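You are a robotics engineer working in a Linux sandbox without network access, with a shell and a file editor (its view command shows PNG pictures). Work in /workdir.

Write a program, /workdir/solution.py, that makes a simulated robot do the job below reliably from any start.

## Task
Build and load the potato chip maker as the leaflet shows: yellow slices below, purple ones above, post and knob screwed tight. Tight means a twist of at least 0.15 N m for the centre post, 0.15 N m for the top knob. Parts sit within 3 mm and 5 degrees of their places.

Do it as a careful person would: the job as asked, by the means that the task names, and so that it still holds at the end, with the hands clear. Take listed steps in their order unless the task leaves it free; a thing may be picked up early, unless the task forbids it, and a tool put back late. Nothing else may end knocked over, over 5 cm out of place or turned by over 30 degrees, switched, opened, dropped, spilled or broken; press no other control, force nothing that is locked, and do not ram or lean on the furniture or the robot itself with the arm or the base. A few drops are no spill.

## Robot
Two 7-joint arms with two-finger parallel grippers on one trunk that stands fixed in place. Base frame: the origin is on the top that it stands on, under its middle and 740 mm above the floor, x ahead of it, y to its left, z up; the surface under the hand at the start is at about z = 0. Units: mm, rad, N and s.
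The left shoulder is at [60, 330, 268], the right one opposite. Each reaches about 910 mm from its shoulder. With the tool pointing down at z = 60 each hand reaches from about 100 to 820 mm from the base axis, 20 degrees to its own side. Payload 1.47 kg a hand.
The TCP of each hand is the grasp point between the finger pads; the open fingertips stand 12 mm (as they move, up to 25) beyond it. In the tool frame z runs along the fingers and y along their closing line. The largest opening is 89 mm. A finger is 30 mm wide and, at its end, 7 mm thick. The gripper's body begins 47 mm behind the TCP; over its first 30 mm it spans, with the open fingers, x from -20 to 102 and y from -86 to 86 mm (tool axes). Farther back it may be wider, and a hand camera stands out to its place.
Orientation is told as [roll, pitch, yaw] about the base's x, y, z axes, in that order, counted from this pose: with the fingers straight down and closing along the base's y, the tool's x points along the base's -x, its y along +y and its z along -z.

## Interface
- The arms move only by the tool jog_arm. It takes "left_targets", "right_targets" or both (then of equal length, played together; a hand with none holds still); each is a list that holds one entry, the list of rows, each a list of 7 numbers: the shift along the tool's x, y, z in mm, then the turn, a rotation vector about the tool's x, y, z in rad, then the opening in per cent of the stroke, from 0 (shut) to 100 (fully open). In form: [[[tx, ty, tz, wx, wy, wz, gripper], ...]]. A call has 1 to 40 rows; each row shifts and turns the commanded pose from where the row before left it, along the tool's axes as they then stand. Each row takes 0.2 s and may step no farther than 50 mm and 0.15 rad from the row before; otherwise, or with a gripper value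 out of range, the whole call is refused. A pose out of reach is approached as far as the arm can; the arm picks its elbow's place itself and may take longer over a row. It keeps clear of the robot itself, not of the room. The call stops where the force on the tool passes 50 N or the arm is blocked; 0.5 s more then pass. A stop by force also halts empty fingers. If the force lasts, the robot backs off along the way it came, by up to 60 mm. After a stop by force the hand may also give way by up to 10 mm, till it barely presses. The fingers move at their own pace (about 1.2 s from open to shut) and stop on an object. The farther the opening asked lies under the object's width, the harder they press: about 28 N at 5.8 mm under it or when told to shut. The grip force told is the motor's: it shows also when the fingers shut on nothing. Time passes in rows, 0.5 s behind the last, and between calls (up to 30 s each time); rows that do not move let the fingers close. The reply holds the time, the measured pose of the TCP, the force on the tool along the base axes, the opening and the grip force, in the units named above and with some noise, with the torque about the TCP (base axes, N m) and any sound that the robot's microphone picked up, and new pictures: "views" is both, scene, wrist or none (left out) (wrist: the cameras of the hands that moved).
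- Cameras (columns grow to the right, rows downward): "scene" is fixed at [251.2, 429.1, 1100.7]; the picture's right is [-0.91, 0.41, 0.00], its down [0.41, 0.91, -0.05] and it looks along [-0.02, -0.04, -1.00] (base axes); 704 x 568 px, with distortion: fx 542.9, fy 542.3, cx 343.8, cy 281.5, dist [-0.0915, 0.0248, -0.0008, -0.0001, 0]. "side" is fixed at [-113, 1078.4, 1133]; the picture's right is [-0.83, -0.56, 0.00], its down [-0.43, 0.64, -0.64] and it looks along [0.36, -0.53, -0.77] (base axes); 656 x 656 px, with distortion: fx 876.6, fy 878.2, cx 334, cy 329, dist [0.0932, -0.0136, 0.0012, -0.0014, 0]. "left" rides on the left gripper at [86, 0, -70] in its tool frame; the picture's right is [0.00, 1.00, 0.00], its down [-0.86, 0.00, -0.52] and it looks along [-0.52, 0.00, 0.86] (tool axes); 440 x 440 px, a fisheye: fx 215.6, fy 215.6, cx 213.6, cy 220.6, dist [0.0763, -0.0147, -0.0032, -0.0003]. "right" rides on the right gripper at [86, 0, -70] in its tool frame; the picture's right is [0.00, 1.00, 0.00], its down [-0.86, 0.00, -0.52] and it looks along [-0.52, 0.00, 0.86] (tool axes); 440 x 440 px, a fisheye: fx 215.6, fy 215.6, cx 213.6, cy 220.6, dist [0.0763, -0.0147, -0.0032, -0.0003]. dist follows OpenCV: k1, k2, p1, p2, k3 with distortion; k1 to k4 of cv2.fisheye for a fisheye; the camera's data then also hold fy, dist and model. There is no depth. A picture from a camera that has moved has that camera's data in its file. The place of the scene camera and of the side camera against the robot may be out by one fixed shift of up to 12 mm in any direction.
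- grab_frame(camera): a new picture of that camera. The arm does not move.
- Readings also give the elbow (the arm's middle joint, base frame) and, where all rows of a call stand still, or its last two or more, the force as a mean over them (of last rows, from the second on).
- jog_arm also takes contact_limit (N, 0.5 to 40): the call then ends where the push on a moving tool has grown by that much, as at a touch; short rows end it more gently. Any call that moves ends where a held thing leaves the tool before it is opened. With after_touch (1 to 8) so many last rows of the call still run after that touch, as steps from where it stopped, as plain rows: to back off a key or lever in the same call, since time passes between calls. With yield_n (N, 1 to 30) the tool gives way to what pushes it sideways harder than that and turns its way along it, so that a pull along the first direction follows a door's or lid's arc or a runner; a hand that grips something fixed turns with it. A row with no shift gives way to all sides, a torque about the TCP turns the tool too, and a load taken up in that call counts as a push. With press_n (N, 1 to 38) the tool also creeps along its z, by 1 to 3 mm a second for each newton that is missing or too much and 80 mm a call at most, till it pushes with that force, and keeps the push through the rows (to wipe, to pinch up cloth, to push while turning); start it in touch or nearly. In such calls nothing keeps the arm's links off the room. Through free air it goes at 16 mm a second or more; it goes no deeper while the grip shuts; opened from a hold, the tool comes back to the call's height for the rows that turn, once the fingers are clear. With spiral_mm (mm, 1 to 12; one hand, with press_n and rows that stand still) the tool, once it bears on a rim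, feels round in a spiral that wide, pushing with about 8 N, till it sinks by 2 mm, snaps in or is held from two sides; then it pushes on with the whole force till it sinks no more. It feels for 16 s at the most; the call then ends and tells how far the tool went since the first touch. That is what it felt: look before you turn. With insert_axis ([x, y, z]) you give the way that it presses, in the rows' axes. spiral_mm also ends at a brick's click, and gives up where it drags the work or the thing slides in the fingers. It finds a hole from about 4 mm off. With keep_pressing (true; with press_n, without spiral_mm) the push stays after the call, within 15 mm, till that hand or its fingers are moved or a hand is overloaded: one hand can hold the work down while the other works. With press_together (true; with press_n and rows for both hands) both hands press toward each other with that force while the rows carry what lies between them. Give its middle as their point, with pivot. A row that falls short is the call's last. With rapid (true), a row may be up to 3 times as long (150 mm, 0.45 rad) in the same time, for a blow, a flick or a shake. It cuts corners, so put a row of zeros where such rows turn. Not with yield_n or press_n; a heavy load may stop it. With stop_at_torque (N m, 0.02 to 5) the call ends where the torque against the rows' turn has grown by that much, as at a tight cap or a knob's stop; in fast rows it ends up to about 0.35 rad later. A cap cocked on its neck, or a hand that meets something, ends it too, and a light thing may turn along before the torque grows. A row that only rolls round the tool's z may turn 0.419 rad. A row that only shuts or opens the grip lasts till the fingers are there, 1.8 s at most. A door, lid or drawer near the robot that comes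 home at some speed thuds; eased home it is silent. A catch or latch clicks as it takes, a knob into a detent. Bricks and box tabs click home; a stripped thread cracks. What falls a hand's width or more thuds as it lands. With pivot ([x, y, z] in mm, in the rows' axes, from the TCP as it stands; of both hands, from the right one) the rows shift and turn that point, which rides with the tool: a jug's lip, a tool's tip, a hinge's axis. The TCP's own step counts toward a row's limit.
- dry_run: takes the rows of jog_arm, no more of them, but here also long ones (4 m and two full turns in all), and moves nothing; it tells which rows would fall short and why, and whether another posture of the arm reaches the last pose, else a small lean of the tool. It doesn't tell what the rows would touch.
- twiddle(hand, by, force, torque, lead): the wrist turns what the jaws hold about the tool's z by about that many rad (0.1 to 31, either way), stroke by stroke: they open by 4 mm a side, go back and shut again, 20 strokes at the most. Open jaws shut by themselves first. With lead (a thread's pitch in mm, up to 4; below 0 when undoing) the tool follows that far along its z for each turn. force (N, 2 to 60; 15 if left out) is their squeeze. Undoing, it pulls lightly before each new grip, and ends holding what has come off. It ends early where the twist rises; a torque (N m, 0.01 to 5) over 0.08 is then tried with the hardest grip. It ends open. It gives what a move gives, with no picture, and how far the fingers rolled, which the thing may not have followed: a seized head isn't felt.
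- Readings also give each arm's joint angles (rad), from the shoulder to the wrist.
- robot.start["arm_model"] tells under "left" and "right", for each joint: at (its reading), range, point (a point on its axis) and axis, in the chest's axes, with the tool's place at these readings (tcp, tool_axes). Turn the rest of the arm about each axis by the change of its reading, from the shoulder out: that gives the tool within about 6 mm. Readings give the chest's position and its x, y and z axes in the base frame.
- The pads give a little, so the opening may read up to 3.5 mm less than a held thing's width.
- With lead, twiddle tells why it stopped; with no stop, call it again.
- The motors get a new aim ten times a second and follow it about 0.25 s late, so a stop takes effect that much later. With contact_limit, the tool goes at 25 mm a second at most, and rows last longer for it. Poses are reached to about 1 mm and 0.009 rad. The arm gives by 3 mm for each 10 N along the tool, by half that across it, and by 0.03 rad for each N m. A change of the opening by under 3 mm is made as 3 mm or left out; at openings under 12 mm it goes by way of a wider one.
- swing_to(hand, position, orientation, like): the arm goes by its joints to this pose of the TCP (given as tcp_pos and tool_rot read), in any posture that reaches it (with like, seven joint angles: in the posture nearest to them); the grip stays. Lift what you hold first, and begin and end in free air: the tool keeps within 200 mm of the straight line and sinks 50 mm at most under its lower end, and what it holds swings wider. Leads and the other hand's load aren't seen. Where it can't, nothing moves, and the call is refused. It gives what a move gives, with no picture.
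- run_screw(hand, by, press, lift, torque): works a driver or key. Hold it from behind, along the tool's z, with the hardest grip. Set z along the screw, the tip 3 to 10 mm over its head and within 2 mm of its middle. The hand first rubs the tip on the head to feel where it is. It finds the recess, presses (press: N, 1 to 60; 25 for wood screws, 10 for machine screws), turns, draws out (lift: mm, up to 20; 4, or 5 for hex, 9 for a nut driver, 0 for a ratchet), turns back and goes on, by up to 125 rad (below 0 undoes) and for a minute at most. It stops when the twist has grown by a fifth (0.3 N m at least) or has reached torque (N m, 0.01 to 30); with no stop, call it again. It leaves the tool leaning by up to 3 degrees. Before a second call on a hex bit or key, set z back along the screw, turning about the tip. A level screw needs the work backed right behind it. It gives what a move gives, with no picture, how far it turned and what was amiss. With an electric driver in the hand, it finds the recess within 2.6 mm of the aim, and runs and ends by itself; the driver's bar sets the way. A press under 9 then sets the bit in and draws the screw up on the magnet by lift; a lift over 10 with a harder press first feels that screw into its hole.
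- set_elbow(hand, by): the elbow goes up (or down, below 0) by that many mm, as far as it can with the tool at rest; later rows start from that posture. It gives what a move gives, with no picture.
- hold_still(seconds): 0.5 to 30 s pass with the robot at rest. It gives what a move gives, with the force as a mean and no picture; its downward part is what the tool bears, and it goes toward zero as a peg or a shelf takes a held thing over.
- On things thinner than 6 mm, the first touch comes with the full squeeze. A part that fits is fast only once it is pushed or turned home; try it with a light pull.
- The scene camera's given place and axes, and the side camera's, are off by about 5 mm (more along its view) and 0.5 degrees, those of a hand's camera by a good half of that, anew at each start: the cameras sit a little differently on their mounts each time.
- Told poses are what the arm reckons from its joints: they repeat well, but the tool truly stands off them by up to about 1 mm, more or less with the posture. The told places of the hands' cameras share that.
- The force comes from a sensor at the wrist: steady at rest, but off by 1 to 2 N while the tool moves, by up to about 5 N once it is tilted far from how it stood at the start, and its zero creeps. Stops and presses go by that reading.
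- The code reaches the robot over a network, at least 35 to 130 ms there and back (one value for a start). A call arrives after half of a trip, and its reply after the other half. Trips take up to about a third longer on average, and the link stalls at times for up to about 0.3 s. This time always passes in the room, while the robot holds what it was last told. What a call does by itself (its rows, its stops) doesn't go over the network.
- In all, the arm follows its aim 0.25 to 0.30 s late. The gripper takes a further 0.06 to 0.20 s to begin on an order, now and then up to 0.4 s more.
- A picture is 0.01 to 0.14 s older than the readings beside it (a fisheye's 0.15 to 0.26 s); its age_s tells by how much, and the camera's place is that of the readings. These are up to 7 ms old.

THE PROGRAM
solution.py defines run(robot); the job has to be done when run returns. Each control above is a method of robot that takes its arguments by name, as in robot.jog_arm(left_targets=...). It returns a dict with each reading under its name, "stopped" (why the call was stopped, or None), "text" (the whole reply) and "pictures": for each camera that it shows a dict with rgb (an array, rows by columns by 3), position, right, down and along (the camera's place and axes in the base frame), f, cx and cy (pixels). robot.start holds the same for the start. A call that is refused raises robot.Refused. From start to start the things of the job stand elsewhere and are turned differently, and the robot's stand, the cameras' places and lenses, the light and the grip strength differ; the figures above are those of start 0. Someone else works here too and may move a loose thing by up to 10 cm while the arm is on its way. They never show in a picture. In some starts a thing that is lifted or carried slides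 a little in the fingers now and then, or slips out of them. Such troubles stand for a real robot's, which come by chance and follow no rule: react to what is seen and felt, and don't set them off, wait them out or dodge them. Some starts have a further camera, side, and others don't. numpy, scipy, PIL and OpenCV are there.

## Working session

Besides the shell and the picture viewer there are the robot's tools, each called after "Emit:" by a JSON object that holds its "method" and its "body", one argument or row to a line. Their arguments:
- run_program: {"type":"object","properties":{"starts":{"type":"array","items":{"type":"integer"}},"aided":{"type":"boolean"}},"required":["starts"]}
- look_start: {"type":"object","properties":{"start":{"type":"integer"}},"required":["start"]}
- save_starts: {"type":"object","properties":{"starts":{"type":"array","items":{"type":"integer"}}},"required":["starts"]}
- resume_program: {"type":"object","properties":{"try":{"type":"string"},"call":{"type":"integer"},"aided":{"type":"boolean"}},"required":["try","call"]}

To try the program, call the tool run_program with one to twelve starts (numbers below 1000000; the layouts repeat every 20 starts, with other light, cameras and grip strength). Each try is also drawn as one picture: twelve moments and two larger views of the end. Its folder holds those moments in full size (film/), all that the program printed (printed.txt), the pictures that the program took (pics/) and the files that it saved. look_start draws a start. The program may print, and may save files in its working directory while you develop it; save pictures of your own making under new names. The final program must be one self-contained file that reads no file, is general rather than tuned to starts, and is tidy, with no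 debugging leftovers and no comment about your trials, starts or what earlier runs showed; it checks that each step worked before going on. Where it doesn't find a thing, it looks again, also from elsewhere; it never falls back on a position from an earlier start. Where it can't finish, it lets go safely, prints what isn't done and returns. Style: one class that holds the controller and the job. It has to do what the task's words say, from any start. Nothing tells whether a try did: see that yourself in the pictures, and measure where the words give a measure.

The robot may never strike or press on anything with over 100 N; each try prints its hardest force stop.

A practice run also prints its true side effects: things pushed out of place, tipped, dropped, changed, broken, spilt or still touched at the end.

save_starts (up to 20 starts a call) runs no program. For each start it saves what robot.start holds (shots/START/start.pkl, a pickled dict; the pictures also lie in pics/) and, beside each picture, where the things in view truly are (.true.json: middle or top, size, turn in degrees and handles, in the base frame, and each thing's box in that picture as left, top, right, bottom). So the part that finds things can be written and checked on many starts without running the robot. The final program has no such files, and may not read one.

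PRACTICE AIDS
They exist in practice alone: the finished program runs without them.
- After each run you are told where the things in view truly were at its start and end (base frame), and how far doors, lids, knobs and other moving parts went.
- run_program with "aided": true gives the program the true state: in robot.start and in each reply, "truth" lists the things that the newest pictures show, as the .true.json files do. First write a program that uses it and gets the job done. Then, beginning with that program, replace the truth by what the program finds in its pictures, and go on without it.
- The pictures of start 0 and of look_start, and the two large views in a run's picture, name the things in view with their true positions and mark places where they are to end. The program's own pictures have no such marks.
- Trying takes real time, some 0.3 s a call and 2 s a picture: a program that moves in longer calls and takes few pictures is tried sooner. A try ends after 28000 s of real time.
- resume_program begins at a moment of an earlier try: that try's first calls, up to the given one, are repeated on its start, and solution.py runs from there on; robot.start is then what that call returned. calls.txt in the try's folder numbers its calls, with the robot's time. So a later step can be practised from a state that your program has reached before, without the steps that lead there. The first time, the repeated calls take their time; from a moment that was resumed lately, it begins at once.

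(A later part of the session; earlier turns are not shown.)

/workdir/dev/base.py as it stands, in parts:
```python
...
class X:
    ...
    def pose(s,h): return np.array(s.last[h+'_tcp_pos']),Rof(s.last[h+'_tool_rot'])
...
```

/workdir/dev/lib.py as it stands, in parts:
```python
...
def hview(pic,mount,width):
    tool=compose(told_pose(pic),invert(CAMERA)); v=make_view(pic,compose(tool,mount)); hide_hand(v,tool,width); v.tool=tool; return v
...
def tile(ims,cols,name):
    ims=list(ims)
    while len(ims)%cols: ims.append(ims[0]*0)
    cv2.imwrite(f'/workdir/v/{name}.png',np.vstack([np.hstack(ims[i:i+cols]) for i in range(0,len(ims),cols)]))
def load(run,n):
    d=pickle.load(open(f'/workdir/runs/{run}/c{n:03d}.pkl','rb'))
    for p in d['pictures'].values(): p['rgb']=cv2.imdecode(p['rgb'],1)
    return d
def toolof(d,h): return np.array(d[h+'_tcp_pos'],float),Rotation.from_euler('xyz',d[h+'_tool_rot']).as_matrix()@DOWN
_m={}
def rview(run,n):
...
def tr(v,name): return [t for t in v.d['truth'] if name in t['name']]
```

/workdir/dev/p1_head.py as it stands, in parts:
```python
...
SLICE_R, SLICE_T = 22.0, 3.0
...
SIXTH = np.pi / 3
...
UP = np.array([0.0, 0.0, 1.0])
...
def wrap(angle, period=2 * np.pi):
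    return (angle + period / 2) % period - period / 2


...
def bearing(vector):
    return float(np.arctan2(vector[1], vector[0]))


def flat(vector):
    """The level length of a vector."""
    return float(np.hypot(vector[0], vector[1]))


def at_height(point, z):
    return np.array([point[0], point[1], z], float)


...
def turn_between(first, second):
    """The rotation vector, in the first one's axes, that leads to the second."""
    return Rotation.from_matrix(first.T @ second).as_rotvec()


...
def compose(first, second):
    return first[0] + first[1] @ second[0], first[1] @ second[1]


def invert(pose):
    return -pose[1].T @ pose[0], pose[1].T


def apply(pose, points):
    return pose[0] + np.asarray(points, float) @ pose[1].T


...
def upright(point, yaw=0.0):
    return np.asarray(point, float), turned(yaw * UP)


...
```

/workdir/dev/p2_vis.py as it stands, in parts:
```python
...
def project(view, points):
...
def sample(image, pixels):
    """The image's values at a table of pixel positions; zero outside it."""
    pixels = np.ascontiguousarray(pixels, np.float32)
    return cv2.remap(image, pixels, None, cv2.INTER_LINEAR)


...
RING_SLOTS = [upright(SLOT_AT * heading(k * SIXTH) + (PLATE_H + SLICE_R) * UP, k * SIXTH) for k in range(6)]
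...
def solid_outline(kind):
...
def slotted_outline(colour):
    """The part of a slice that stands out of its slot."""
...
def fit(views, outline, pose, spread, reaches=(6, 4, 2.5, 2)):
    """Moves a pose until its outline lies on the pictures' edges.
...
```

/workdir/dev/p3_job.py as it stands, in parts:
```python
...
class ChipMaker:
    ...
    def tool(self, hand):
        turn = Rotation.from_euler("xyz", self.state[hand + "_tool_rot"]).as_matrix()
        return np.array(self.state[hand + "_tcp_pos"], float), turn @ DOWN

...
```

```bash
cd /workdir/runs; cut -c1-260 011_start26/log.txt | sed 's/  */ /g'
```

```text
[0 0] start [ 288.2 -123.2 192.3] [ -0.11 0. -142.91] F [0.5, -0.6, -0.7] M [0.09, 0.07, 0.0] 43.0 [('dish', 21.0, 165.0, 0), ('ring', 95.0, 27.0, 0), ('ring', 19.0, -33.0, 0), ('post', 73.0, 152.0, 0)]
[3 417.1] grip [ 288.2 -122.3 139.4] [ 0.29 0. -142.91] F [-0.5, 2.0, 0.3] M [0.13, 0.09, -0.02] 28.0 [('dish', 21.0, 165.0, 0), ('ring', 95.0, 27.0, 0), ('ring', 19.0, -33.0, 0), ('post', 73.0, 152.0, 0)]
[4 420.6] stroke 3.50 [ 288.3 -122.1 138.6] [-0.23 0. 16.5 ] F [-1.5, 3.9, 7.0] M [0.18, 0.17, 0.02] 28.0 [('dish', 21.0, 165.0, 0), ('ring', 95.0, 27.0, 0), ('ring', 19.0, -33.0, 0), ('post', 73.0, 152.0, 0)]
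[5 422.5] open [ 288.2 -122. 138.6] [-0.34 0. 16.5 ] F [0.7, -0.4, -0.6] M [0.05, 0.11, 0.0] 36.8 [('dish', 21.0, 165.0, 0), ('ring', 95.0, 27.0, 0), ('ring', 19.0, -33.0, 0), ('post', 73.0, 152.0, 0)]
[6 425.1] back [ 288.7 -122. 134.4] [ 0.29 0.23 -143.08] F [0.5, -0.7, -0.8] M [0.1, 0.08, -0.02] 36.8 [('dish', 21.0, 165.0, 0), ('ring', 95.0, 27.0, 0), ('ring', 19.0, -33.0, 0), ('post', 73.0, 152.0, 0)]
[9 428.2] grip [ 288. -122.3 138.4] [ 0.29 0.17 -142.62] F [-0.2, 0.6, -0.5] M [0.1, 0.07, 0.02] 27.6 [('dish', 21.0, 165.0, 0), ('ring', 95.0, 27.0, 0), ('ring', 19.0, -33.0, 0), ('post', 73.0, 152.0, 0)]
[10 431.7] stroke 7.00 [ 288.4 -122.2 137.4] [ 0. 0.23 16.79] F [-0.8, 1.4, 5.6] M [0.36, 0.35, 0.02] 27.6 [('dish', 21.0, 165.0, 0), ('ring', 95.0, 27.0, 0), ('ring', 19.0, -33.0, 0), ('post', 73.0, 152.0, 0)]
[11 433.6] open [ 288.4 -122.2 137.4] [ 0. 0.23 16.79] F [0.4, -0.9, -0.4] M [0.12, 0.06, 0.0] 36.4 [('dish', 21.0, 165.0, 0), ('ring', 95.0, 27.0, 0), ('ring', 19.0, -33.0, 0), ('post', 73.0, 152.0, 0)]
[12 436.2] back [ 288.4 -122.8 134.4] [ 0.23 0. -142.73] F [0.5, -0.6, -1.1] M [0.08, 0.07, -0.01] 36.4 [('dish', 21.0, 165.0, 0), ('ring', 95.0, 27.0, 0), ('ring', 19.0, -33.0, 0), ('post', 73.0, 152.0, 0)]
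[16 440.5] grip [ 288.1 -122.1 138.3] [ 0.17 0. -142.79] F [-0.6, 0.6, -0.3] M [0.09, 0.04, -0.01] 28.0 [('dish', 21.0, 165.0, 0), ('ring', 95.0, 27.0, 0), ('ring', 19.0, -33.0, 0), ('post', 73.0, 152.0, 0)]
[17 444.0] stroke 10.50 [ 288.1 -122.4 137.6] [ 0.17 0. 16.67] F [-1.0, 2.7, 4.3] M [0.13, 0.15, 0.02] 28.0 [('dish', 21.0, 165.0, 0), ('ring', 95.0, 27.0, 0), ('ring', 19.0, -33.0, 0), ('post', 73.0, 152.0, 0)]
[18 445.7] open [ 288.1 -122.4 137.6] [ 0.17 0. 16.67] F [0.5, -0.3, -0.6] M [0.05, 0.06, -0.01] 36.8 [('dish', 21.0, 165.0, 0), ('ring', 95.0, 27.0, 0), ('ring', 19.0, -33.0, 0), ('post', 73.0, 152.0, 0)]
[19 448.2] back [ 288.1 -122.6 134.5] [ 0.11 -0.11 -142.62] F [0.2, -0.4, -0.7] M [0.07, 0.03, -0.01] 36.8 [('dish', 21.0, 165.0, 0), ('ring', 95.0, 27.0, 0), ('ring', 19.0, -33.0, 0), ('post', 73.0, 152.0, 0)]
[21 450.7] grip [ 288.1 -122.5 137. ] [ -0.17 0.29 -142.91] F [-0.1, 0.4, -0.1] M [0.08, 0.07, 0.0] 27.6 [('dish', 21.0, 165.0, 0), ('ring', 95.0, 27.0, 0), ('ring', 19.0, -33.0, 0), ('post', 73.0, 152.0, 0)]
[22 454.2] stroke 14.01 [ 288.4 -122.3 136.1] [ 0. -0.23 16.22] F [-1.1, 3.8, 5.6] M [-0.02, 0.16, 0.02] 27.6 [('dish', 21.0, 165.0, 0), ('ring', 95.0, 27.0, 0), ('ring', 19.0, -33.0, 0), ('post', 73.0, 152.0, 0)]
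[23 455.9] open [ 288.4 -122.2 136.1] [-0.11 -0.23 16.1 ] F [0.3, -0.2, -0.7] M [0.02, 0.04, 0.0] 36.4 [('dish', 21.0, 165.0, 0), ('ring', 95.0, 27.0, 0), ('ring', 19.0, -33.0, 0), ('post', 73.0, 152.0, 0)]
[24 458.4] back [ 288.9 -122.7 132.4] [ -0.4 0.23 -142.91] F [0.4, -0.4, -0.7] M [0.07, 0.05, 0.0] 36.4 [('dish', 21.0, 165.0, 0), ('ring', 95.0, 27.0, 0), ('ring', 19.0, -33.0, 0), ('post', 73.0, 152.0, 0)]
[26 460.8] grip [ 288. -122.4 137.3] [ 0.29 0. -143.25] F [0.1, -0.2, -0.3] M [0.08, 0.09, -0.02] 27.6 [('dish', 21.0, 165.0, 0), ('ring', 95.0, 27.0, 0), ('ring', 19.0, -33.0, 0), ('post', 73.0, 152.0, 0)]
[27 464.3] stroke 17.51 [ 288.8 -122.2 136.6] [ 0. -0.11 16.39] F [-0.8, 3.8, 5.9] M [0.18, 0.15, 0.01] 27.6 [('dish', 21.0, 165.0, 0), ('ring', 95.0, 27.0, 0), ('ring', 19.0, -33.0, 0), ('post', 73.0, 152.0, 0)]
[28 466.0] open [ 288.5 -121.9 136.5] [-0.11 -0.11 16.39] F [0.6, -0.6, -0.9] M [0.09, 0.08, 0.0] 36.8 [('dish', 21.0, 165.0, 0), ('ring', 95.0, 27.0, 0), ('ring', 19.0, -33.0, 0), ('post', 73.0, 152.0, 0)]
[29 468.5] back [ 287.3 -122.8 133.8] [ 0.23 0. -143.14] F [0.2, -0.8, -0.5] M [0.11, 0.03, 0.0] 36.8 [('dish', 21.0, 165.0, 0), ('ring', 95.0, 27.0, 0), ('ring', 19.0, -33.0, 0), ('post', 73.0, 152.0, 0)]
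[32 471.8] grip [ 288.2 -122.4 135.7] [ -0.11 -0.11 -143.08] F [0.2, -0.2, -0.2] M [0.07, 0.06, 0.0] 27.6 [('dish', 21.0, 165.0, 0), ('ring', 95.0, 27.0, 0), ('ring', 19.0, -33.0, 0), ('post', 73.0, 152.0, 0)]
[33 475.3] stroke 21.01 [ 288.5 -122.4 135.1] [ 0.11 -0.11 16.27] F [-0.8, 2.7, 5.8] M [0.11, 0.14, 0.01] 27.6 [('dish', 21.0, 165.0, 0), ('ring', 95.0, 27.0, 0), ('ring', 19.0, -33.0, 0), ('post', 73.0, 152.0, 0)]
[34 477.2] open [ 288.5 -122.3 135.1] [ 0.11 -0.11 16.27] F [0.6, -0.5, -0.6] M [0.07, 0.1, -0.01] 36.8 [('dish', 21.0, 165.0, 0), ('ring', 95.0, 27.0, 0), ('ring', 19.0, -33.0, 0), ('post', 73.0, 152.0, 0)]
[35 479.8] back [ 287.9 -122. 132.1] [ 0. -0.34 -143.08] F [-0.3, -0.4, -0.8] M [0.08, -0.04, 0.0] 36.8 [('dish', 21.0, 165.0, 0), ('ring', 95.0, 27.0, 0), ('ring', 19.0, -33.0, 0), ('post', 73.0, 152.0, 0)]
[37 482.1] grip [ 288.5 -122.3 135.1] [ -0.29 0.17 -143.19] F [-1.3, 1.9, 0.4] M [0.09, 0.03, 0.0] 27.6 [('dish', 21.0, 165.0, 0), ('ring', 95.0, 27.0, 0), ('ring', 19.0, -33.0, 0), ('post', 73.0, 152.0, 0)]
[38 485.6] stroke 24.50 [ 288.2 -122.7 134.1] [ 0. -0.17 16.62] F [-3.8, 5.4, 6.5] M [0.11, 0.09, 0.01] 27.6 [('dish', 21.0, 165.0, 0), ('ring', 95.0, 27.0, 0), ('ring', 19.0, -33.0, 0), ('post', 73.0, 152.0, 0)]
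[39 487.5] open [ 288.1 -122.6 134.1] [-0.11 -0.17 16.62] F [0.0, -0.6, -0.7] M [0.1, 0.0, -0.01] 36.4 [('dish', 21.0, 165.0, 0), ('ring', 95.0, 27.0, 0), ('ring', 19.0, -33.0, 0), ('post', 73.0, 152.0, 0)]
[40 490.1] back [ 288.3 -122.4 130.6] [ 0.11 0.29 -142.62] F [0.2, -0.5, -0.7] M [0.07, 0.04, -0.01] 36.4 [('dish', 21.0, 165.0, 0), ('ring', 95.0, 27.0, 0), ('ring', 19.0, -33.0, 0), ('post', 73.0, 152.0, 0)]
[43 493.5] grip [ 288. -122.7 135. ] [ 0. 0.29 -143.42] F [-0.8, 1.8, -0.3] M [0.15, 0.12, -0.03] 28.0 [('dish', 21.0, 165.0, 0), ('ring', 95.0, 27.0, 0), ('ring', 19.0, -33.0, 0), ('post', 73.0, 152.0, 0)]
[44 497.0] stroke 27.99 [ 288.7 -122.4 134.2] [ 0. 0.11 16.62] F [-2.1, 3.2, 5.4] M [0.12, 0.08, 0.01] 28.0 [('dish', 21.0, 165.0, 0), ('ring', 95.0, 27.0, 0), ('ring', 19.0, -33.0, 0), ('post', 73.0, 152.0, 0)]
[45 498.7] open [ 288.7 -122.4 134.2] [ 0. 0.11 16.62] F [0.3, -0.5, -0.8] M [0.08, 0.04, 0.01] 36.8 [('dish', 21.0, 165.0, 0), ('ring', 95.0, 27.0, 0), ('ring', 19.0, -33.0, 0), ('post', 73.0, 152.0, 0)]
[46 501.2] back [ 288.4 -122.8 131.1] [ 0.06 -0.17 -142.73] F [0.3, -0.5, -0.7] M [0.08, 0.05, 0.0] 36.8 [('dish', 21.0, 165.0, 0), ('ring', 95.0, 27.0, 0), ('ring', 19.0, -33.0, 0), ('post', 73.0, 152.0, 0)]
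[48 503.8] grip [ 288.6 -122.3 134. ] [ -0.11 0.23 -143.42] F [0.3, 0.4, -0.5] M [0.05, 0.1, 0.0] 27.3 [('dish', 21.0, 165.0, 0), ('ring', 95.0, 27.0, 0), ('ring', 19.0, -33.0, 0), ('post', 73.0, 152.0, 0)]
[49 512.5] stroke 29.89 [ 288.5 -122.9 133.6] [ -0.11 0.23 108.07] F [-3.0, 7.4, 13.4] M [0.19, 0.17, 0.02] 27.3 [('dish', 21.0, 165.0, 0), ('ring', 95.0, 27.0, 0), ('ring', 19.0, -33.0, 0), ('post', 73.0, 152.0, 0)]
[50 514.4] open [ 288.5 -122.9 133.5] [ -0.11 0.29 108.07] F [0.3, -0.3, -0.8] M [0.05, 0.05, 0.0] 36.0 [('dish', 21.0, 165.0, 0), ('ring', 95.0, 27.0, 0), ('ring', 19.0, -33.0, 0), ('post', 73.0, 152.0, 0)]
[51 516.9] back [ 288.5 -122.9 126.9] [ 0. -0.23 -143.08] F [0.3, -0.5, -0.7] M [0.07, 0.06, 0.0] 36.0 [('dish', 21.0, 165.0, 0), ('ring', 95.0, 30.0, 0), ('ring', 19.0, -33.0, 0), ('post', 73.0, 152.0, 0)]
[53 519.5] grip [ 288.3 -122.4 133.2] [ 0.23 0.52 -143.19] F [0.2, 0.0, -0.4] M [0.03, 0.07, 0.01] 27.3 [('dish', 21.0, 165.0, 0), ('ring', 95.0, 30.0, 0), ('ring', 19.0, -33.0, 0), ('post', 73.0, 152.0, 0)]
[54 528.2] stroke 31.77 [ 288.4 -123. 132.8] [ -0.4 0.23 108.64] F [-1.3, 6.6, 12.8] M [-0.03, 0.3, 0.02] 27.3 [('dish', 21.0, 165.0, 0), ('ring', 95.0, 30.0, 0), ('ring', 19.0, -34.0, 0), ('post', 73.0, 151.0, 0)]
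[55 529.9] open [ 288.4 -122.9 132.8] [ -0.4 0.23 108.64] F [0.4, -0.2, -0.8] M [0.03, 0.06, 0.0] 36.0 [('dish', 21.0, 165.0, 0), ('ring', 95.0, 30.0, 0), ('ring', 19.0, -34.0, 0), ('post', 73.0, 151.0, 0)]
[56 532.4] back [ 287.9 -123. 126.1] [ 0.11 0.63 -142.73] F [0.6, -0.3, -0.8] M [0.05, 0.09, 0.0] 36.0 [('dish', 21.0, 165.0, 0), ('ring', 95.0, 64.0, 0), ('ring', 19.0, -34.0, 0), ('post', 73.0, 152.0, 0)]
[58 535.4] grip [ 288.5 -122.5 133.1] [ 0. -0.11 -142.79] F [1.7, -2.3, -0.9] M [0.07, 0.07, 0.01] 27.6 [('dish', 21.0, 165.0, 0), ('ring', 95.0, 64.0, 0), ('ring', 19.0, -34.0, 0), ('post', 73.0, 152.0, 0)]
[59 544.1] stroke 33.68 [ 288.6 -122.7 132.6] [ 0.06 0.11 108.3 ] F [-2.7, 6.2, 13.8] M [0.18, 0.14, 0.03] 27.6 [('dish', 21.0, 165.0, 0), ('ring', 95.0, 64.0, 0), ('ring', 19.0, -34.0, 0), ('post', 73.0, 152.0, 0)]
[60 546.0] open [ 288.6 -122.6 132.6] [ 0.06 0.23 108.3 ] F [0.2, -0.6, -0.7] M [0.09, 0.03, 0.0] 36.4 [('dish', 21.0, 165.0, 0), ('ring', 95.0, 64.0, 0), ('ring', 19.0, -34.0, 0), ('post', 73.0, 152.0, 0)]
[61 548.5] back [ 288.8 -122.5 126.5] [ 0. -0.4 -142.62] F [0.4, -0.5, -0.3] M [0.09, 0.04, 0.01] 36.4 [('dish', 21.0, 165.0, 0), ('ring', 95.0, 111.0, 0), ('ring', 19.0, -34.0, 0), ('post', 73.0, 152.0, 0)]
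[65 552.7] grip [ 288.2 -122.7 133.3] [ 0.52 -0.17 -142.62] F [1.6, -2.8, -1.1] M [0.1, 0.04, -0.01] 27.6 [('dish', 21.0, 165.0, 0), ('ring', 95.0, 111.0, 0), ('ring', 19.0, -34.0, 0), ('post', 73.0, 152.0, 0)]
[66 561.5] stroke 35.57 [ 288.1 -122.6 132.9] [ -0.11 0.63 108.81] F [-0.6, 4.8, 12.6] M [0.18, 0.23, 0.03] 27.6 [('dish', 21.0, 165.0, 0), ('ring', 95.0, 111.0, 0), ('ring', 19.0, -34.0, 0), ('post', 73.0, 152.0, 0)]
[67 563.4] open [ 288.1 -122.5 132.8] [ -0.11 0.63 108.81] F [0.6, -0.6, -0.7] M [0.08, 0.09, 0.01] 36.4 [('dish', 21.0, 165.0, 0), ('ring', 95.0, 111.0, 0), ('ring', 19.0, -34.0, 0), ('post', 73.0, 152.0, 0)]
[68 565.9] back [ 288. -122.3 126.5] [ 0.4 0.11 -142.28] F [0.9, -0.4, -0.6] M [0.08, 0.11, -0.01] 36.4 [('dish', 21.0, 165.0, 0), ('ring', 95.0, 168.0, 0), ('ring', 19.0, -34.0, 0), ('post', 73.0, 152.0, 0)]
[70 568.9] end [ 288.1 -122.6 175.7] [ 0.4 0.11 -142.51] F [0.6, -0.3, -1.0] M [0.04, 0.1, 0.0] 44.4 [('dish', 21.0, 165.0, 0), ('ring', 95.0, 169.0, 0), ('ring', 19.0, -34.0, 0), ('post', 73.0, 152.0, 0)]
cpu 1
```

```bash
cd /workdir/runs/011_start26; ls pics | tail -4; ls film; tail -5 calls.txt | cut -c1-200; cd /workdir/dev; python3 - <<'EOF'
from lib import *
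import glob
fs=sorted(glob.glob('/workdir/runs/011_start26/pics/*.png'))
v0=rview('010_start26',259)
print(v0.hand,[ (t['name'],t['centre']) for t in v0.d['truth'] if 'slice' not in t['name']])
ims=[]
for f in (fs[0],fs[-1]):
    j=json.load(open(f[:-4]+'.json')); j['rgb']=cv2.imread(f)[...,::-1].copy()
    import lib
    v=hview(j,lib._m['010_start26',v0.hand],44)
    d=fit([v],partial(dish_outline,covers=(86,)),upright([288.3,-122.8,0]),[4,4,.3,0,0,0])
    k=fit([v],solid_outline('knob'),upright(at_height(d.pose[0],107)),[.3,.3,4,.005,.005,0]); print(d.pose[0],k.pose[0],k.match)
    ims.append(cv2.resize(cv2.imread(f)[100:330,100:330],None,fx=3,fy=3,interpolation=cv2.INTER_CUBIC))
tile(ims,2,'k1')
EOF
```

```text
424_left.json
424_left.png
427_left.json
427_left.png
00_0s.png
01_24s.png
02_48s.png
03_84s.png
04_110s.png
05_138s.png
06_172s.png
07_214s.png
08_267s.png
09_369s.png
10_458s.png
11_569s.png
375 565.9 s jog_arm
376 566.0 s grab_frame
377 567.5 s jog_arm
378 568.9 s jog_arm
379 569.0 s grab_frame
left [('drip dish', [288.0, -122.0, 21.0]), ('slotted ring', [288.0, -122.0, 95.0]), ('slotted ring', [289.0, -122.0, 19.0]), ('centre post', [288.0, -122.0, 73.0])]
[ 288.62 -121.56    0.02] [ 288.54 -121.48  111.06] 0.956989247311828
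[ 288.75 -122.4     0.01] [ 288.68 -122.27  103.94] 0.8817204301075269
```

View /workdir/v/k1.png

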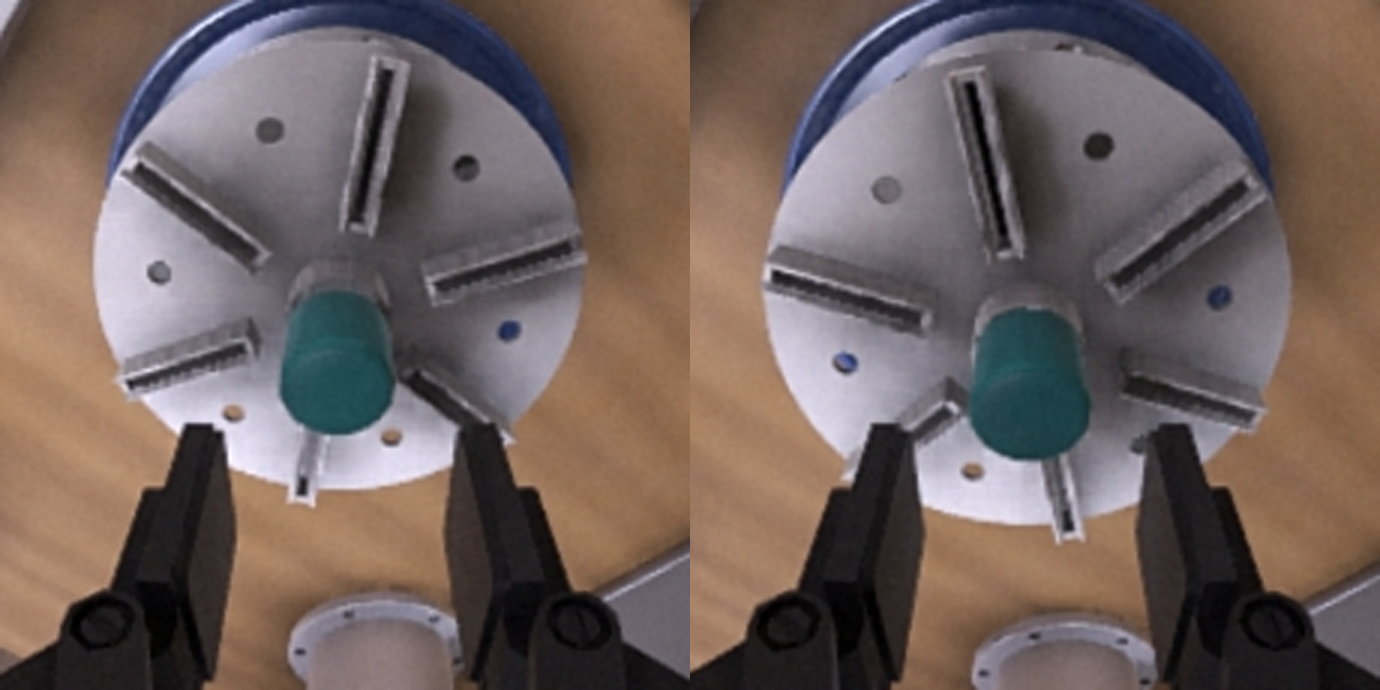

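```bash
cd /workdir/dev; python3 - <<'EOF'
from lib import *
ims=[]
for run in ('010_start26','010_start10'):
    ns=[int(f[-7:-4]) for f in sorted(glob.glob(f'/workdir/runs/{run}/c*.pkl'))]
    vs=[rview(run,n) for n in ns[-8:]]
    vs=[v for v in vs if tr(v,'dish') and flat(v.tool[0]-tr(v,'dish')[0]['centre'])<90]
    v=vs[-1]; rg=[t for t in tr(v,'ring') if t['centre'][2]>60][0]
    ring=fit([v],partial(ring_outline,filled=set(range(6)),colour='purple',hub=False),upright(at_height(rg['centre'],86),np.radians(rg['yaw'])),[2,2,.5,.003,.003,.05])
    print(run,ring.pose[0],ring.match)
    for k in range(6):
        p=compose(ring.pose,RING_SLOTS[k]); s=fit(vs[-3:],slotted_outline('purple'),p,[2,2,.5,.15,0,.02],(4,3,2,2))
        c=compose(invert(p),s.pose); print(k,c[0],np.degrees(turn_between(np.eye(3),c[1])),round(s.seen,2),round(s.match,2))
    ims.append(cv2.resize(v.d['pictures'][v.hand]['rgb'][90:340,95:345,::-1],None,fx=3,fy=3,interpolation=cv2.INTER_CUBIC))
tile(ims,2,'k2')
EOF
```

```text
010_start26 [ 287.89 -122.92   86.23] 0.6808035714285714
0 [-2.17  0.03 -0.22] [-0.13 -0.    0.21] 1.0 0.68
1 [ 0.65 -0.16 -0.  ] [ 0.32  0.   -0.02] 0.76 0.49
2 [ 0.61  0.93 -0.01] [-7.8   0.   -0.13] 0.67 0.79
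3 [-2.08 -0.37 -0.23] [-0.86  0.   -0.58] 1.0 0.86
4 [-0.64 -0.05 -0.  ] [-0.36 -0.    0.  ] 0.68 0.44
5 [-2.3   0.4  -0.46] [ 0.13 -0.    0.58] 0.85 0.9
010_start10 [288.   357.29  86.26] 0.6170212765957447
0 [ 1.7   0.53 -0.14] [0.01 0.   0.41] 0.9 0.8
1 [ 0.9  -0.38  0.01] [ 0.25 -0.    0.16] 0.85 0.42
2 [ 0.85  0.5  -0.08] [-3.26  0.    0.1 ] 0.58 0.93
3 [-0.44 -0.12 -0.  ] [2.99 0.   0.06] 0.45 0.6
4 [-1.14 -0.9   0.01] [-2.05  0.   -0.17] 0.36 0.35
5 [-1.53 -2.58  0.11] [ 7.75  0.   -0.15] 0.21 0.86
```

View /workdir/v/k2.png

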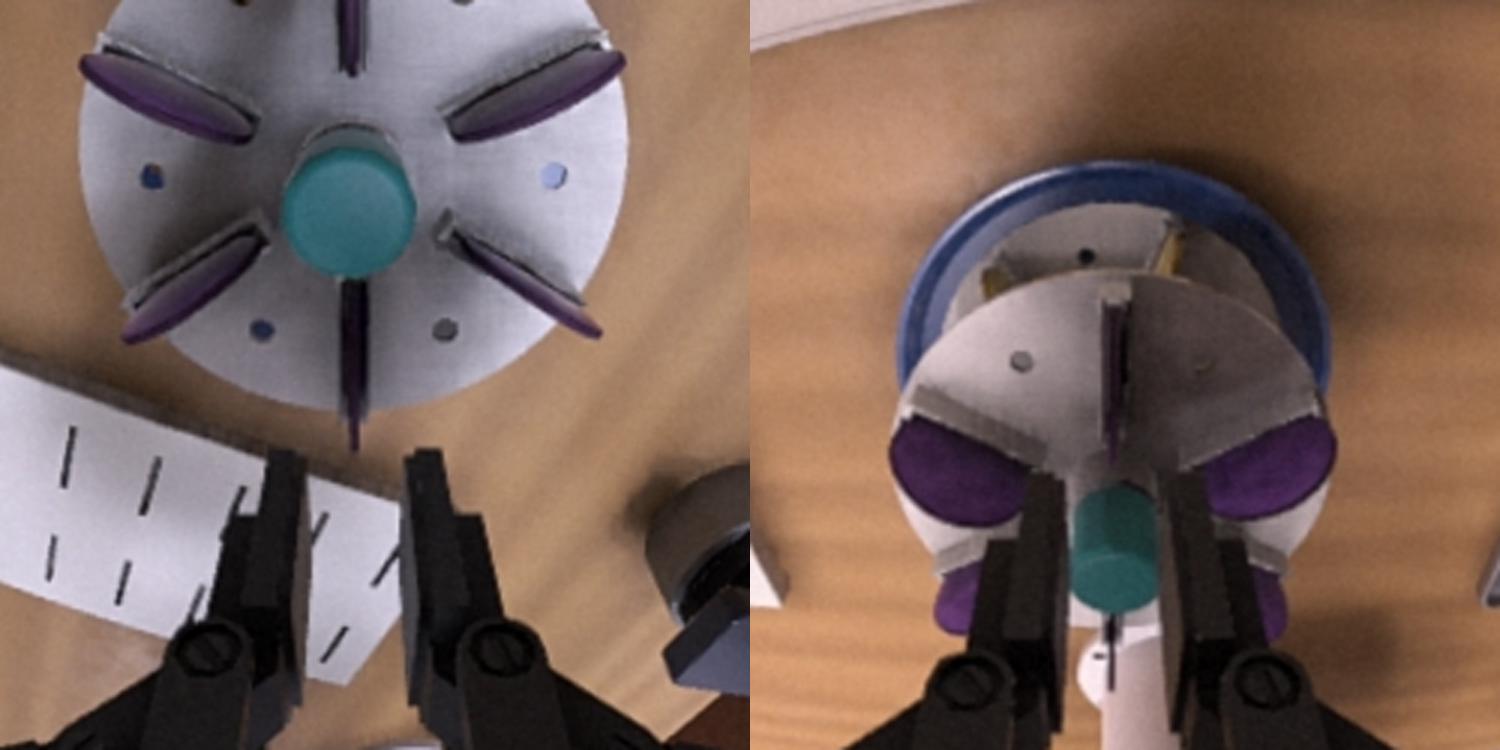

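```bash
cd /workdir/dev; cat > lat.py <<'EOF'
from lib import *
import sys
for run in sys.argv[1:]:
    run=run.split('/')[-1]
    ns=[int(f[-7:-4]) for f in sorted(glob.glob(f'/workdir/runs/{run}/c*.pkl'))]
    H={}
    for n in ns:
        T=pickle.load(open(f'/workdir/runs/{run}/c{n:03d}.pkl','rb')).get('truth') or []
        di=[t for t in T if 'dish' in t['name']]
        if not di: continue
        for rg in [t for t in T if 'ring' in t['name'] and flat(np.subtract(t['centre'],di[0]['centre']))<5 and min(abs(t['centre'][2]-19),abs(t['centre'][2]-95))<2]:
            for t in T:
                o=np.subtract(t['centre'],rg['centre'])
                if 'slice' in t['name'] and flat(o)<70 and 14<o[2]<18:
                    a=bearing(o)-np.radians(rg['yaw']); k=int(round(a/SIXTH))%6
                    H.setdefault((t['name'][0],k),[]).append((n,flat(o)-50,50*wrap(a,SIXTH),t['tilt']))
    print(run)
    for key,h in H.items():
        h=np.array(h); out=[h[0]]
        for x in h[1:]:
            if abs(x[2]-out[-1][2])>1.3 or abs(x[3]-out[-1][3])>2: out.append(x)
        print(' ',key,' | '.join('%d: r%.1f l%.1f t%d'%tuple(x) for x in out),'  end lat %.1f'%h[-3:,2].mean())
EOF
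python3 lat.py ../runs/010_start{10,12,23,26,115}
```

```text
010_start10
  ('y', 2) 44: r1.4 l-0.3 t7   end lat -0.3
  ('y', 3) 61: r1.1 l-0.0 t10   end lat -0.9
  ('y', 4) 78: r-2.2 l0.3 t19   end lat 0.3
  ('y', 5) 95: r1.6 l1.7 t7 | 249: r1.2 l-2.1 t11   end lat -2.2
  ('y', 0) 114: r1.6 l0.4 t7   end lat 0.3
  ('y', 1) 135: r2.0 l-0.0 t5   end lat 0.1
  ('p', 2) 307: r1.6 l-0.5 t8 | 379: r1.3 l1.7 t9   end lat 1.7
  ('p', 3) 325: r-0.8 l-0.9 t8 | 359: r-0.3 l0.9 t8 | 397: r-0.3 l-0.9 t8   end lat -0.3
  ('p', 4) 342: r0.4 l-1.6 t8 | 359: r1.2 l0.3 t8 | 379: r0.4 l-1.6 t8   end lat -1.2
  ('p', 5) 359: r-2.0 l0.3 t17 | 379: r-0.8 l-2.2 t16 | 397: r1.4 l-2.7 t11   end lat -2.4
  ('p', 0) 379: r1.9 l0.1 t16   end lat 0.2
  ('p', 1) 397: r2.1 l0.6 t15   end lat 0.6
010_start12
  ('y', 2) 43: r-0.4 l-0.2 t7 | 306: r-0.7 l1.9 t9   end lat 1.9
  ('y', 3) 60: r-0.3 l-1.0 t7 | 306: r-0.4 l3.2 t12   end lat 3.2
  ('y', 4) 77: r-1.9 l-0.3 t8   end lat -0.5
  ('y', 5) 94: r0.6 l-0.1 t8   end lat 0.0
  ('y', 0) 111: r0.6 l1.1 t8 | 196: r1.7 l-3.2 t11   end lat -3.3
  ('y', 1) 129: r1.6 l0.5 t7 | 196: r1.2 l-3.5 t12   end lat -3.1
  ('p', 2) 324: r1.5 l0.2 t7   end lat 0.2
  ('p', 3) 341: r-1.6 l-0.3 t7   end lat -0.6
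  ('p', 4) 360: r1.6 l-0.4 t7   end lat -0.4
  ('p', 5) 379: r0.5 l0.0 t8   end lat -0.6
  ('p', 0) 396: r-0.8 l0.4 t8   end lat 0.4
  ('p', 1) 415: r2.0 l0.5 t16   end lat 0.5
010_start23
  ('y', 1) 43: r0.2 l0.1 t8   end lat 0.1
  ('y', 2) 62: r1.0 l0.1 t8   end lat 0.1
  ('y', 3) 79: r2.0 l-0.9 t11   end lat -0.0
  ('y', 4) 98: r2.0 l-0.9 t8 | 292: r1.6 l0.5 t8   end lat 0.5
  ('y', 5) 116: r0.0 l1.1 t8   end lat 1.1
  ('y', 0) 133: r1.9 l1.3 t8 | 196: r1.5 l-0.0 t8   end lat -0.0
  ('p', 1) 309: r0.6 l0.7 t7 | 402: r0.8 l-0.7 t8   end lat 0.2
  ('p', 2) 328: r1.5 l0.7 t7   end lat 0.8
  ('p', 3) 347: r-0.8 l-0.8 t8 | 383: r0.1 l-2.7 t12   end lat -2.5
  ('p', 4) 364: r-1.4 l-0.3 t8 | 383: r-0.9 l-3.2 t11 | 402: r-1.2 l-1.8 t11   end lat -2.7
  ('p', 5) 383: r-0.6 l-0.0 t8   end lat 0.3
  ('p', 0) 402: r-0.2 l0.5 t7   end lat 0.5
010_start26
  ('y', 2) 50: r2.2 l-1.2 t7 | 206: r1.1 l0.6 t8   end lat -0.4
  ('y', 3) 69: r-0.4 l-1.2 t8 | 171: r0.5 l0.3 t8   end lat -0.3
  ('y', 4) 86: r0.5 l0.1 t8   end lat 0.5
  ('y', 5) 103: r-1.9 l-0.5 t6   end lat 0.4
  ('y', 0) 124: r-1.7 l-0.9 t4   end lat 0.0
  ('y', 1) 141: r-2.1 l-0.8 t5 | 206: r-1.7 l1.0 t8 | 304: r-1.2 l-0.4 t8   end lat -0.4
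  ('p', 2) 323: r1.6 l0.1 t7 | 341: r2.0 l-1.8 t8 | 396: r1.4 l1.1 t9   end lat 1.1
  ('p', 3) 341: r-1.7 l-0.8 t7   end lat -0.9
  ('p', 4) 360: r-1.9 l-0.3 t7   end lat -0.2
  ('p', 5) 378: r-1.5 l0.6 t5   end lat 0.8
  ('p', 0) 396: r-1.6 l-0.3 t7   end lat -0.3
  ('p', 1) 413: r-0.6 l-0.5 t8   end lat -0.5
010_start115
  ('y', 2) 46: r1.0 l-1.1 t8   end lat -1.0
  ('y', 3) 65: r-2.0 l-0.3 t8   end lat -1.2
  ('y', 4) 84: r-2.1 l-0.3 t7   end lat -1.1
  ('y', 5) 101: r0.0 l-0.1 t8   end lat -0.0
  ('y', 0) 121: r1.1 l0.4 t8   end lat 0.3
  ('y', 1) 141: r0.1 l-0.3 t7   end lat -0.3
  ('p', 2) 307: r1.5 l0.7 t7 | 404: r1.5 l-2.8 t11   end lat -0.2
  ('p', 3) 324: r-1.2 l0.1 t8 | 378: r-1.7 l-3.0 t11 | 404: r-1.6 l0.8 t8   end lat -1.7
  ('p', 4) 342: r0.0 l-0.1 t7 | 361: r0.4 l1.2 t8   end lat 0.2
  ('p', 5) 361: r-0.5 l0.1 t7 | 404: r-0.5 l-2.5 t11   end lat -0.7
  ('p', 0) 378: r-1.0 l0.6 t8 | 404: r-1.0 l2.1 t11   end lat 1.1
  ('p', 1) 404: r0.3 l-0.0 t8   end lat -0.0
```

```bash
cd /workdir/runs; for s in 17 42 115; do echo == $s; grep -v "head pan, tilt': \[[-0-9., ]*\]}$\|truth" 010_start$s/log.txt >/tmp/l.txt; grep -n "SETBACK\|sound\|left the\|leav" 010_start$s/log.txt | cut -c1-260; done; grep -B8 -A14 "slipped out" 010_start17/log.txt | cut -c1-200 | grep -v "{'head"
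```

```text
== 17
22:[19 36.1]   jog_arm {'stopped': 'stopped in row 1 (right hand): the held thing left the tool; the commanded pose is now the measured one'}
23:[19 36.1] SETBACK the ring slipped out of the fingers
== 42
35:[40 70.5]   jog_arm {'stopped': 'stopped in row 2 (left hand): the held thing left the tool; the commanded pose is now the measured one'}
36:[40 70.5] SETBACK the yellow slipped out of the fingers
181:[321 541.9]   swing_to {'stopped': 'stopped (left hand): the held thing left the tool; the commanded pose is now the measured one', 'heard': 'thud'}
183:[321 541.9] SETBACK the purple slipped out of the fingers
== 115
220:[386 596.7]   jog_arm {'stopped': 'stopped in row 3 (left hand): the held thing left the tool; the commanded pose is now the measured one'}
221:[386 596.7] SETBACK the purple slipped out of the fingers
[6 14.8] search knob []
[11 25.1] search ring [(array([ 224.1, -593.4,    3.2]), 1.0, 0.91), (array([ 362.7, -485.2,    3.7]), 1.0, 0.91)]
[11 25.1] search post [(array([ 393.8, -612.9,    3. ]), 1.0, 0.99)]
[11 25.1] search knob [(array([ 194.2, -465.2,    3. ]), 1.0, 1.0)]
[14 29.4] confirm ring [ 363.1 -485.     3.7] -23.2 0.85 0.84
[16 32.8] grab ring right miss [-0.4 -0.5 -0.4] [-0.456, -0.007, -0.019, 2.717, 0.0, 0.433, 0.45]
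[17 34.2] width 28.8 28.1 [0.1, 0.3, 0.6]
[19 36.1]   jog_arm {'stopped': 'stopped in row 1 (right hand): the held thing left the tool; the commanded pose is now the measured one'}
[19 36.1] SETBACK the ring slipped out of the fingers
[20 37.6] STEP put_ring 0
      truth slotted ring [363.0, -485.0, 13.0] -81.0 0
[23 41.0] search ring [(array([ 362.7, -484.5,    3.5]), 1.0, 0.94), (array([ 224.7, -593.7,    2.9]), 1.0, 0.89)]
[26 45.3] confirm ring [ 362.5 -484.     3.9] -20.4 0.84 0.83
[28 48.4] grab ring right miss [-0.5  0.5  0.4] [-0.449, -0.016, -0.023, 2.721, 0.01, 0.436, 0.396]
[29 49.9] width 28.8 27.4 [0.1, 0.5, 0.2]
      truth slotted ring [362.0, -146.0, 72.0] 32.0 0
[34 56.7] still 0.89
[34 56.7] in hand ring [ 0.2  0.1 -0.4] [ 0.1 -0.  -0.1] 0.73 0.91
[34 56.7] confirm dish [ 360.6 -145.1   -0. ] 0.0 0.38 0.72
[36 60.8] ring down -0.32 [0.2, 0.7, 0.1]
      truth slotted ring [362.0, -145.0, 19.0] 33.0 0
[39 64.6] see ring 0 [ 361.  -145.    10.4] 92.7 0.88 0.9 0.8
[39 64.6] STEP put_slice 0
```

```bash
cd /workdir/dev; cat > inh.py <<'EOF'
from lib import *
import sys
ims=[]
for run in sys.argv[1:]:
    run=run.split('/')[-1]; out=[]
    for f in sorted(glob.glob(f'/workdir/runs/{run}/c*.pkl')):
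        n=int(f[-7:-4]); d=pickle.load(open(f,'rb')); h=list(d['pictures'])[0]
        if d[h+'_gripper_force']>10:
            tool=toolof(d,h)
            for t in d['truth']:
                p=apply(invert(tool),t['centre'])
                if flat(p)<15 and 0<p[2]<45: out.append('%s%d(%.0f,%.0f)'%(t['name'][0],n,p[0],p[2]))
    print(run,*out)
EOF
python3 inh.py ../runs/010_*; grep -h "slice down" ../runs/010_start{17,42,115}/log.txt | awk '{printf "%s ", $6}'; python3 - <<'EOF'
from lib import *
ims=[]
for run in ('010_start42','010_start115'):
    got=[]
    for f in sorted(glob.glob(f'/workdir/runs/{run}/c*.pkl')):
        d=pickle.load(open(f,'rb')); h=list(d['pictures'])[0]
        if d[h+'_gripper_force']>10 and d[h+'_width']<5: got.append(int(f[-7:-4]))
    for n in (got[1],got[-2]):
        v=rview(run,n); ims.append(cv2.resize(v.d['pictures'][v.hand]['rgb'][130:330,160:270,::-1],None,fx=3.5,fy=3.5,interpolation=cv2.INTER_CUBIC))
tile(ims,4,'k3')
EOF
```

```text
010_start10 s17(1,24) y38(2,29) y56(1,29) y73(1,28) y90(1,29) y109(1,29) y128(2,28) c151(0,13) s218(-0,25) p301(1,29) p320(-0,28) p337(-2,28) p354(-3,29) p372(-4,29) p392(-3,28)
010_start115 s18(-1,24) y39(-0,28) y58(1,30) y79(1,28) y96(-1,28) y115(-0,28) y135(-1,29) c157(0,12) s217(0,24) p302(-0,29) p319(-0,28) p337(-2,29) p356(-2,29) p373(-4,29) p399(-4,31)
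010_start12 s17(1,24) y38(-0,30) y55(1,28) y72(1,29) y89(0,28) y106(2,29) y124(1,28) c148(1,12) s217(0,25) p318(1,28) p336(1,29) p355(-3,29) p373(-0,29) p391(-2,30) p410(-3,27)
010_start17 s34(1,24) y54(-0,28) y73(0,29) y92(-1,28) y110(-1,28) y127(-2,29) y144(-1,28) c168(1,15) s235(-1,25) p325(-2,29) p345(-2,29) p364(-1,34) p382(-1,28) p401(-2,29) p420(-1,29)
010_start23 s19(-1,25) y38(-0,31) y55(0,29) y74(-1,29) y93(0,32) y111(-1,31) y128(-1,30) c151(0,13) s216(-0,25) p304(-1,28) p323(0,28) p342(-1,28) p359(0,28) p378(1,31) p395(-2,29)
010_start26 s22(-1,24) y43(-0,28) y62(1,29) y81(-0,29) y98(-1,28) y117(-2,28) y136(-2,29) c160(-0,14) s223(0,25) p318(-1,28) p336(-2,29) p353(-1,29) p372(-2,29) p391(-1,29) p408(-1,29)
010_start42 s22(-0,24) y51(4,28) y68(1,29) y85(0,29) y102(-1,29) y121(-1,29) y138(-1,30) c164(1,13) s232(0,25) p333(-2,28) p352(-1,28) p371(-2,28) p388(-1,29) p407(1,28)
010_start9 s19(-0,25) y38(1,29) y57(0,29) y77(2,28) y94(1,28) y113(1,28) y130(0,28) c156(1,15) s213(-0,25) p303(1,29) p320(2,28) p338(1,29) p357(1,28) p376(1,29) p394(2,28)
-0.69 -0.6 -0.89 -0.76 -0.31 -0.59 -0.6 -0.74 0.67 0.05 -0.31 -0.95 0.77 -0.07 -0.68 -0.39 0.49 0.5 -0.8 -0.7 -0.18 0.37 -0.62 -0.63 0.66 -0.47 -0.01 -0.17 0.31 -0.51 0.02 0.12 -0.22 0.67 2.05 
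```

View /workdir/v/k3.png

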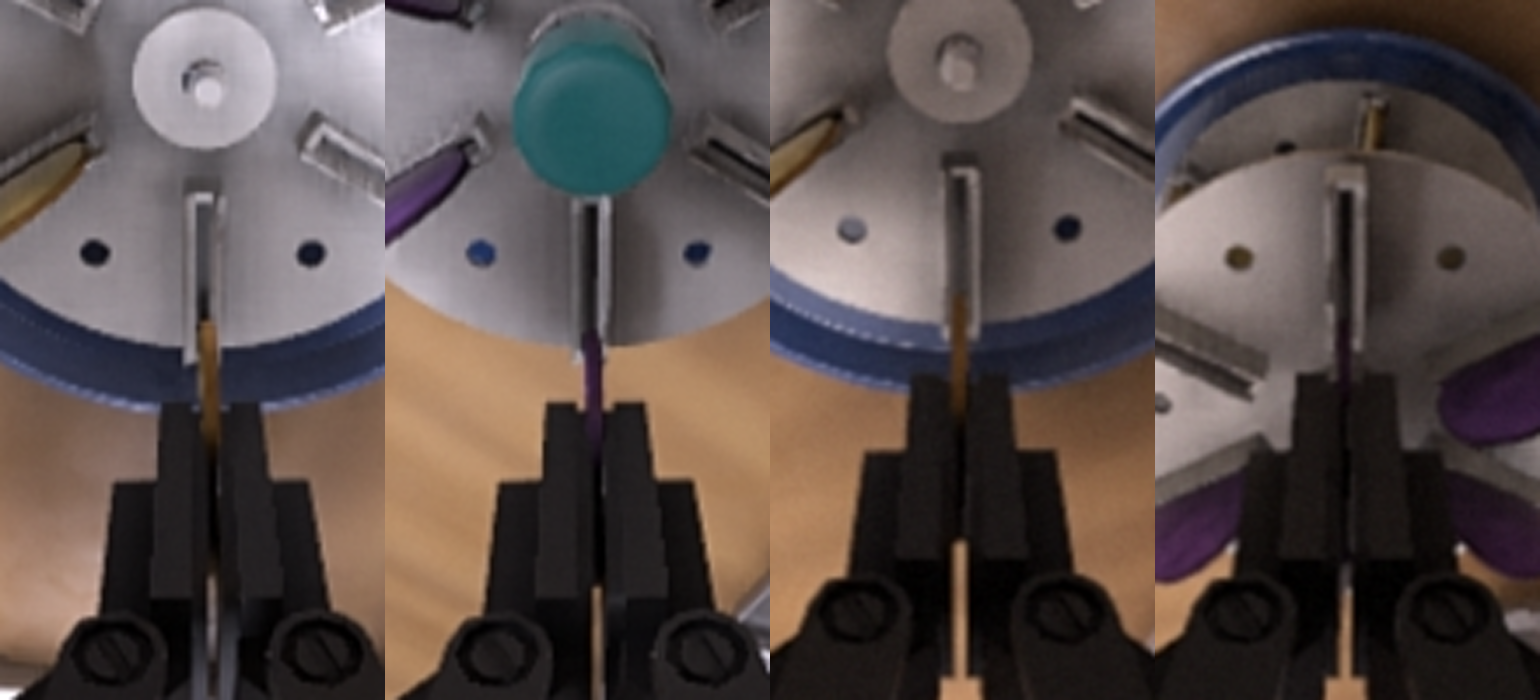

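```bash
cd /workdir/dev; cat >> p2_vis.py <<'EOF'


def slid_by(view, tool, middle, colour):
    """How far a slice, seen edge-on between the fingers, hangs under where it should."""
    drops = np.arange(-4, 15, 0.25)
    sights = middle - drops[:, None] * UP - view.pose[0]
    half = np.arcsin(SLICE_R / np.linalg.norm(sights, axis=1))
    score = 0
    for side, tint in ((1, colour), (-1, "dark")):
        rays = [Rotation.from_rotvec(np.outer(side * (half + out), tool[1][:, 1])).apply(sights) for out in (-0.006, 0.006)]
        inside, outside = sample(view.tints[tint], project(view, view.pose[0] + np.array(rays)))
        score = score + inside - outside
    return float(drops[np.argmax(score)])
EOF
cat > t7.py <<'EOF'
from lib import *
for run in sorted(glob.glob('/workdir/runs/010_*')):
    run=run.split('/')[-1]; out=[]
    for f in sorted(glob.glob(f'/workdir/runs/{run}/c*.pkl')):
        n=int(f[-7:-4]); d=pickle.load(open(f,'rb')); h=list(d['pictures'])[0]
        if d[h+'_gripper_force']>10 and d[h+'_width']<5:
            v=rview(run,n)
            for t in d['truth']:
                p=apply(invert(v.tool),t['centre'])
                if flat(p)<15 and 0<p[2]<45:
                    s=slid_by(v,v.tool,apply(v.tool,[p[0],0,28.7]),t['name'].split()[0]); out.append('%.1f/%.1f'%(s,p[2]-28.7))
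    print(run,*out)
EOF
python3 t7.py; python3 - <<'EOF'
from lib import *
ims=[cv2.resize(cv2.imread(f'/workdir/shots/{s}/pics/000_scene.png'),(300,242),interpolation=cv2.INTER_AREA) for s in range(20)]
tile(ims,5,'k4')
EOF
```

```text
010_start10 0.0/0.8 1.0/0.6 -1.0/-0.3 -0.2/0.1 0.5/0.4 0.0/-0.8 0.5/0.2 0.0/-0.9 -0.5/-0.4 -0.2/0.5 1.2/0.5 -1.0/-0.8
010_start115 -1.0/-1.0 2.0/1.1 0.2/-0.7 0.0/-0.3 0.0/-0.8 0.5/0.7 0.8/-0.0 0.5/-0.8 0.5/0.1 0.5/0.5 0.2/0.2 -4.0/2.4
010_start12 1.0/0.8 -1.0/-0.6 0.0/0.6 0.5/-0.3 0.5/0.2 -0.8/-0.6 0.0/-0.6 0.8/0.1 1.0/0.0 -0.2/-0.0 0.5/0.9 -0.8/-1.3
010_start17 -2.0/-0.8 -2.0/0.1 -1.0/-0.7 -4.0/-0.6 -1.5/0.1 -3.0/-0.9 -4.0/0.7 -0.8/0.7 2.0/5.1 -2.0/-0.4 -1.8/0.4 -1.0/0.1
010_start23 2.5/2.5 -0.2/-0.0 0.2/0.4 4.0/3.6 1.8/2.2 3.2/1.8 0.5/-0.6 -0.8/-0.8 0.5/-0.8 -1.5/-1.0 3.2/2.3 -0.5/0.3
010_start26 0.0/-0.7 -0.2/0.2 0.0/0.2 0.0/-0.4 -0.5/-0.5 0.2/0.2 0.2/-0.8 0.2/0.6 0.5/0.4 0.0/-0.1 -0.2/0.1 -0.5/0.1
010_start42 -0.5/-0.4 -0.5/0.4 -1.5/-0.0 -0.5/-0.1 -0.8/0.3 0.0/0.9 -0.5/-0.6 -3.8/-0.3 0.0/-0.6 -0.8/-0.0 -0.5/-0.8
010_start9 1.5/0.7 0.5/-0.0 -1.2/-0.5 -1.2/-0.9 -0.5/-0.5 1.0/-0.2 0.0/0.7 -0.5/-0.5 -0.2/0.1 -0.5/-0.5 -1.0/0.1 -1.0/-0.7
```

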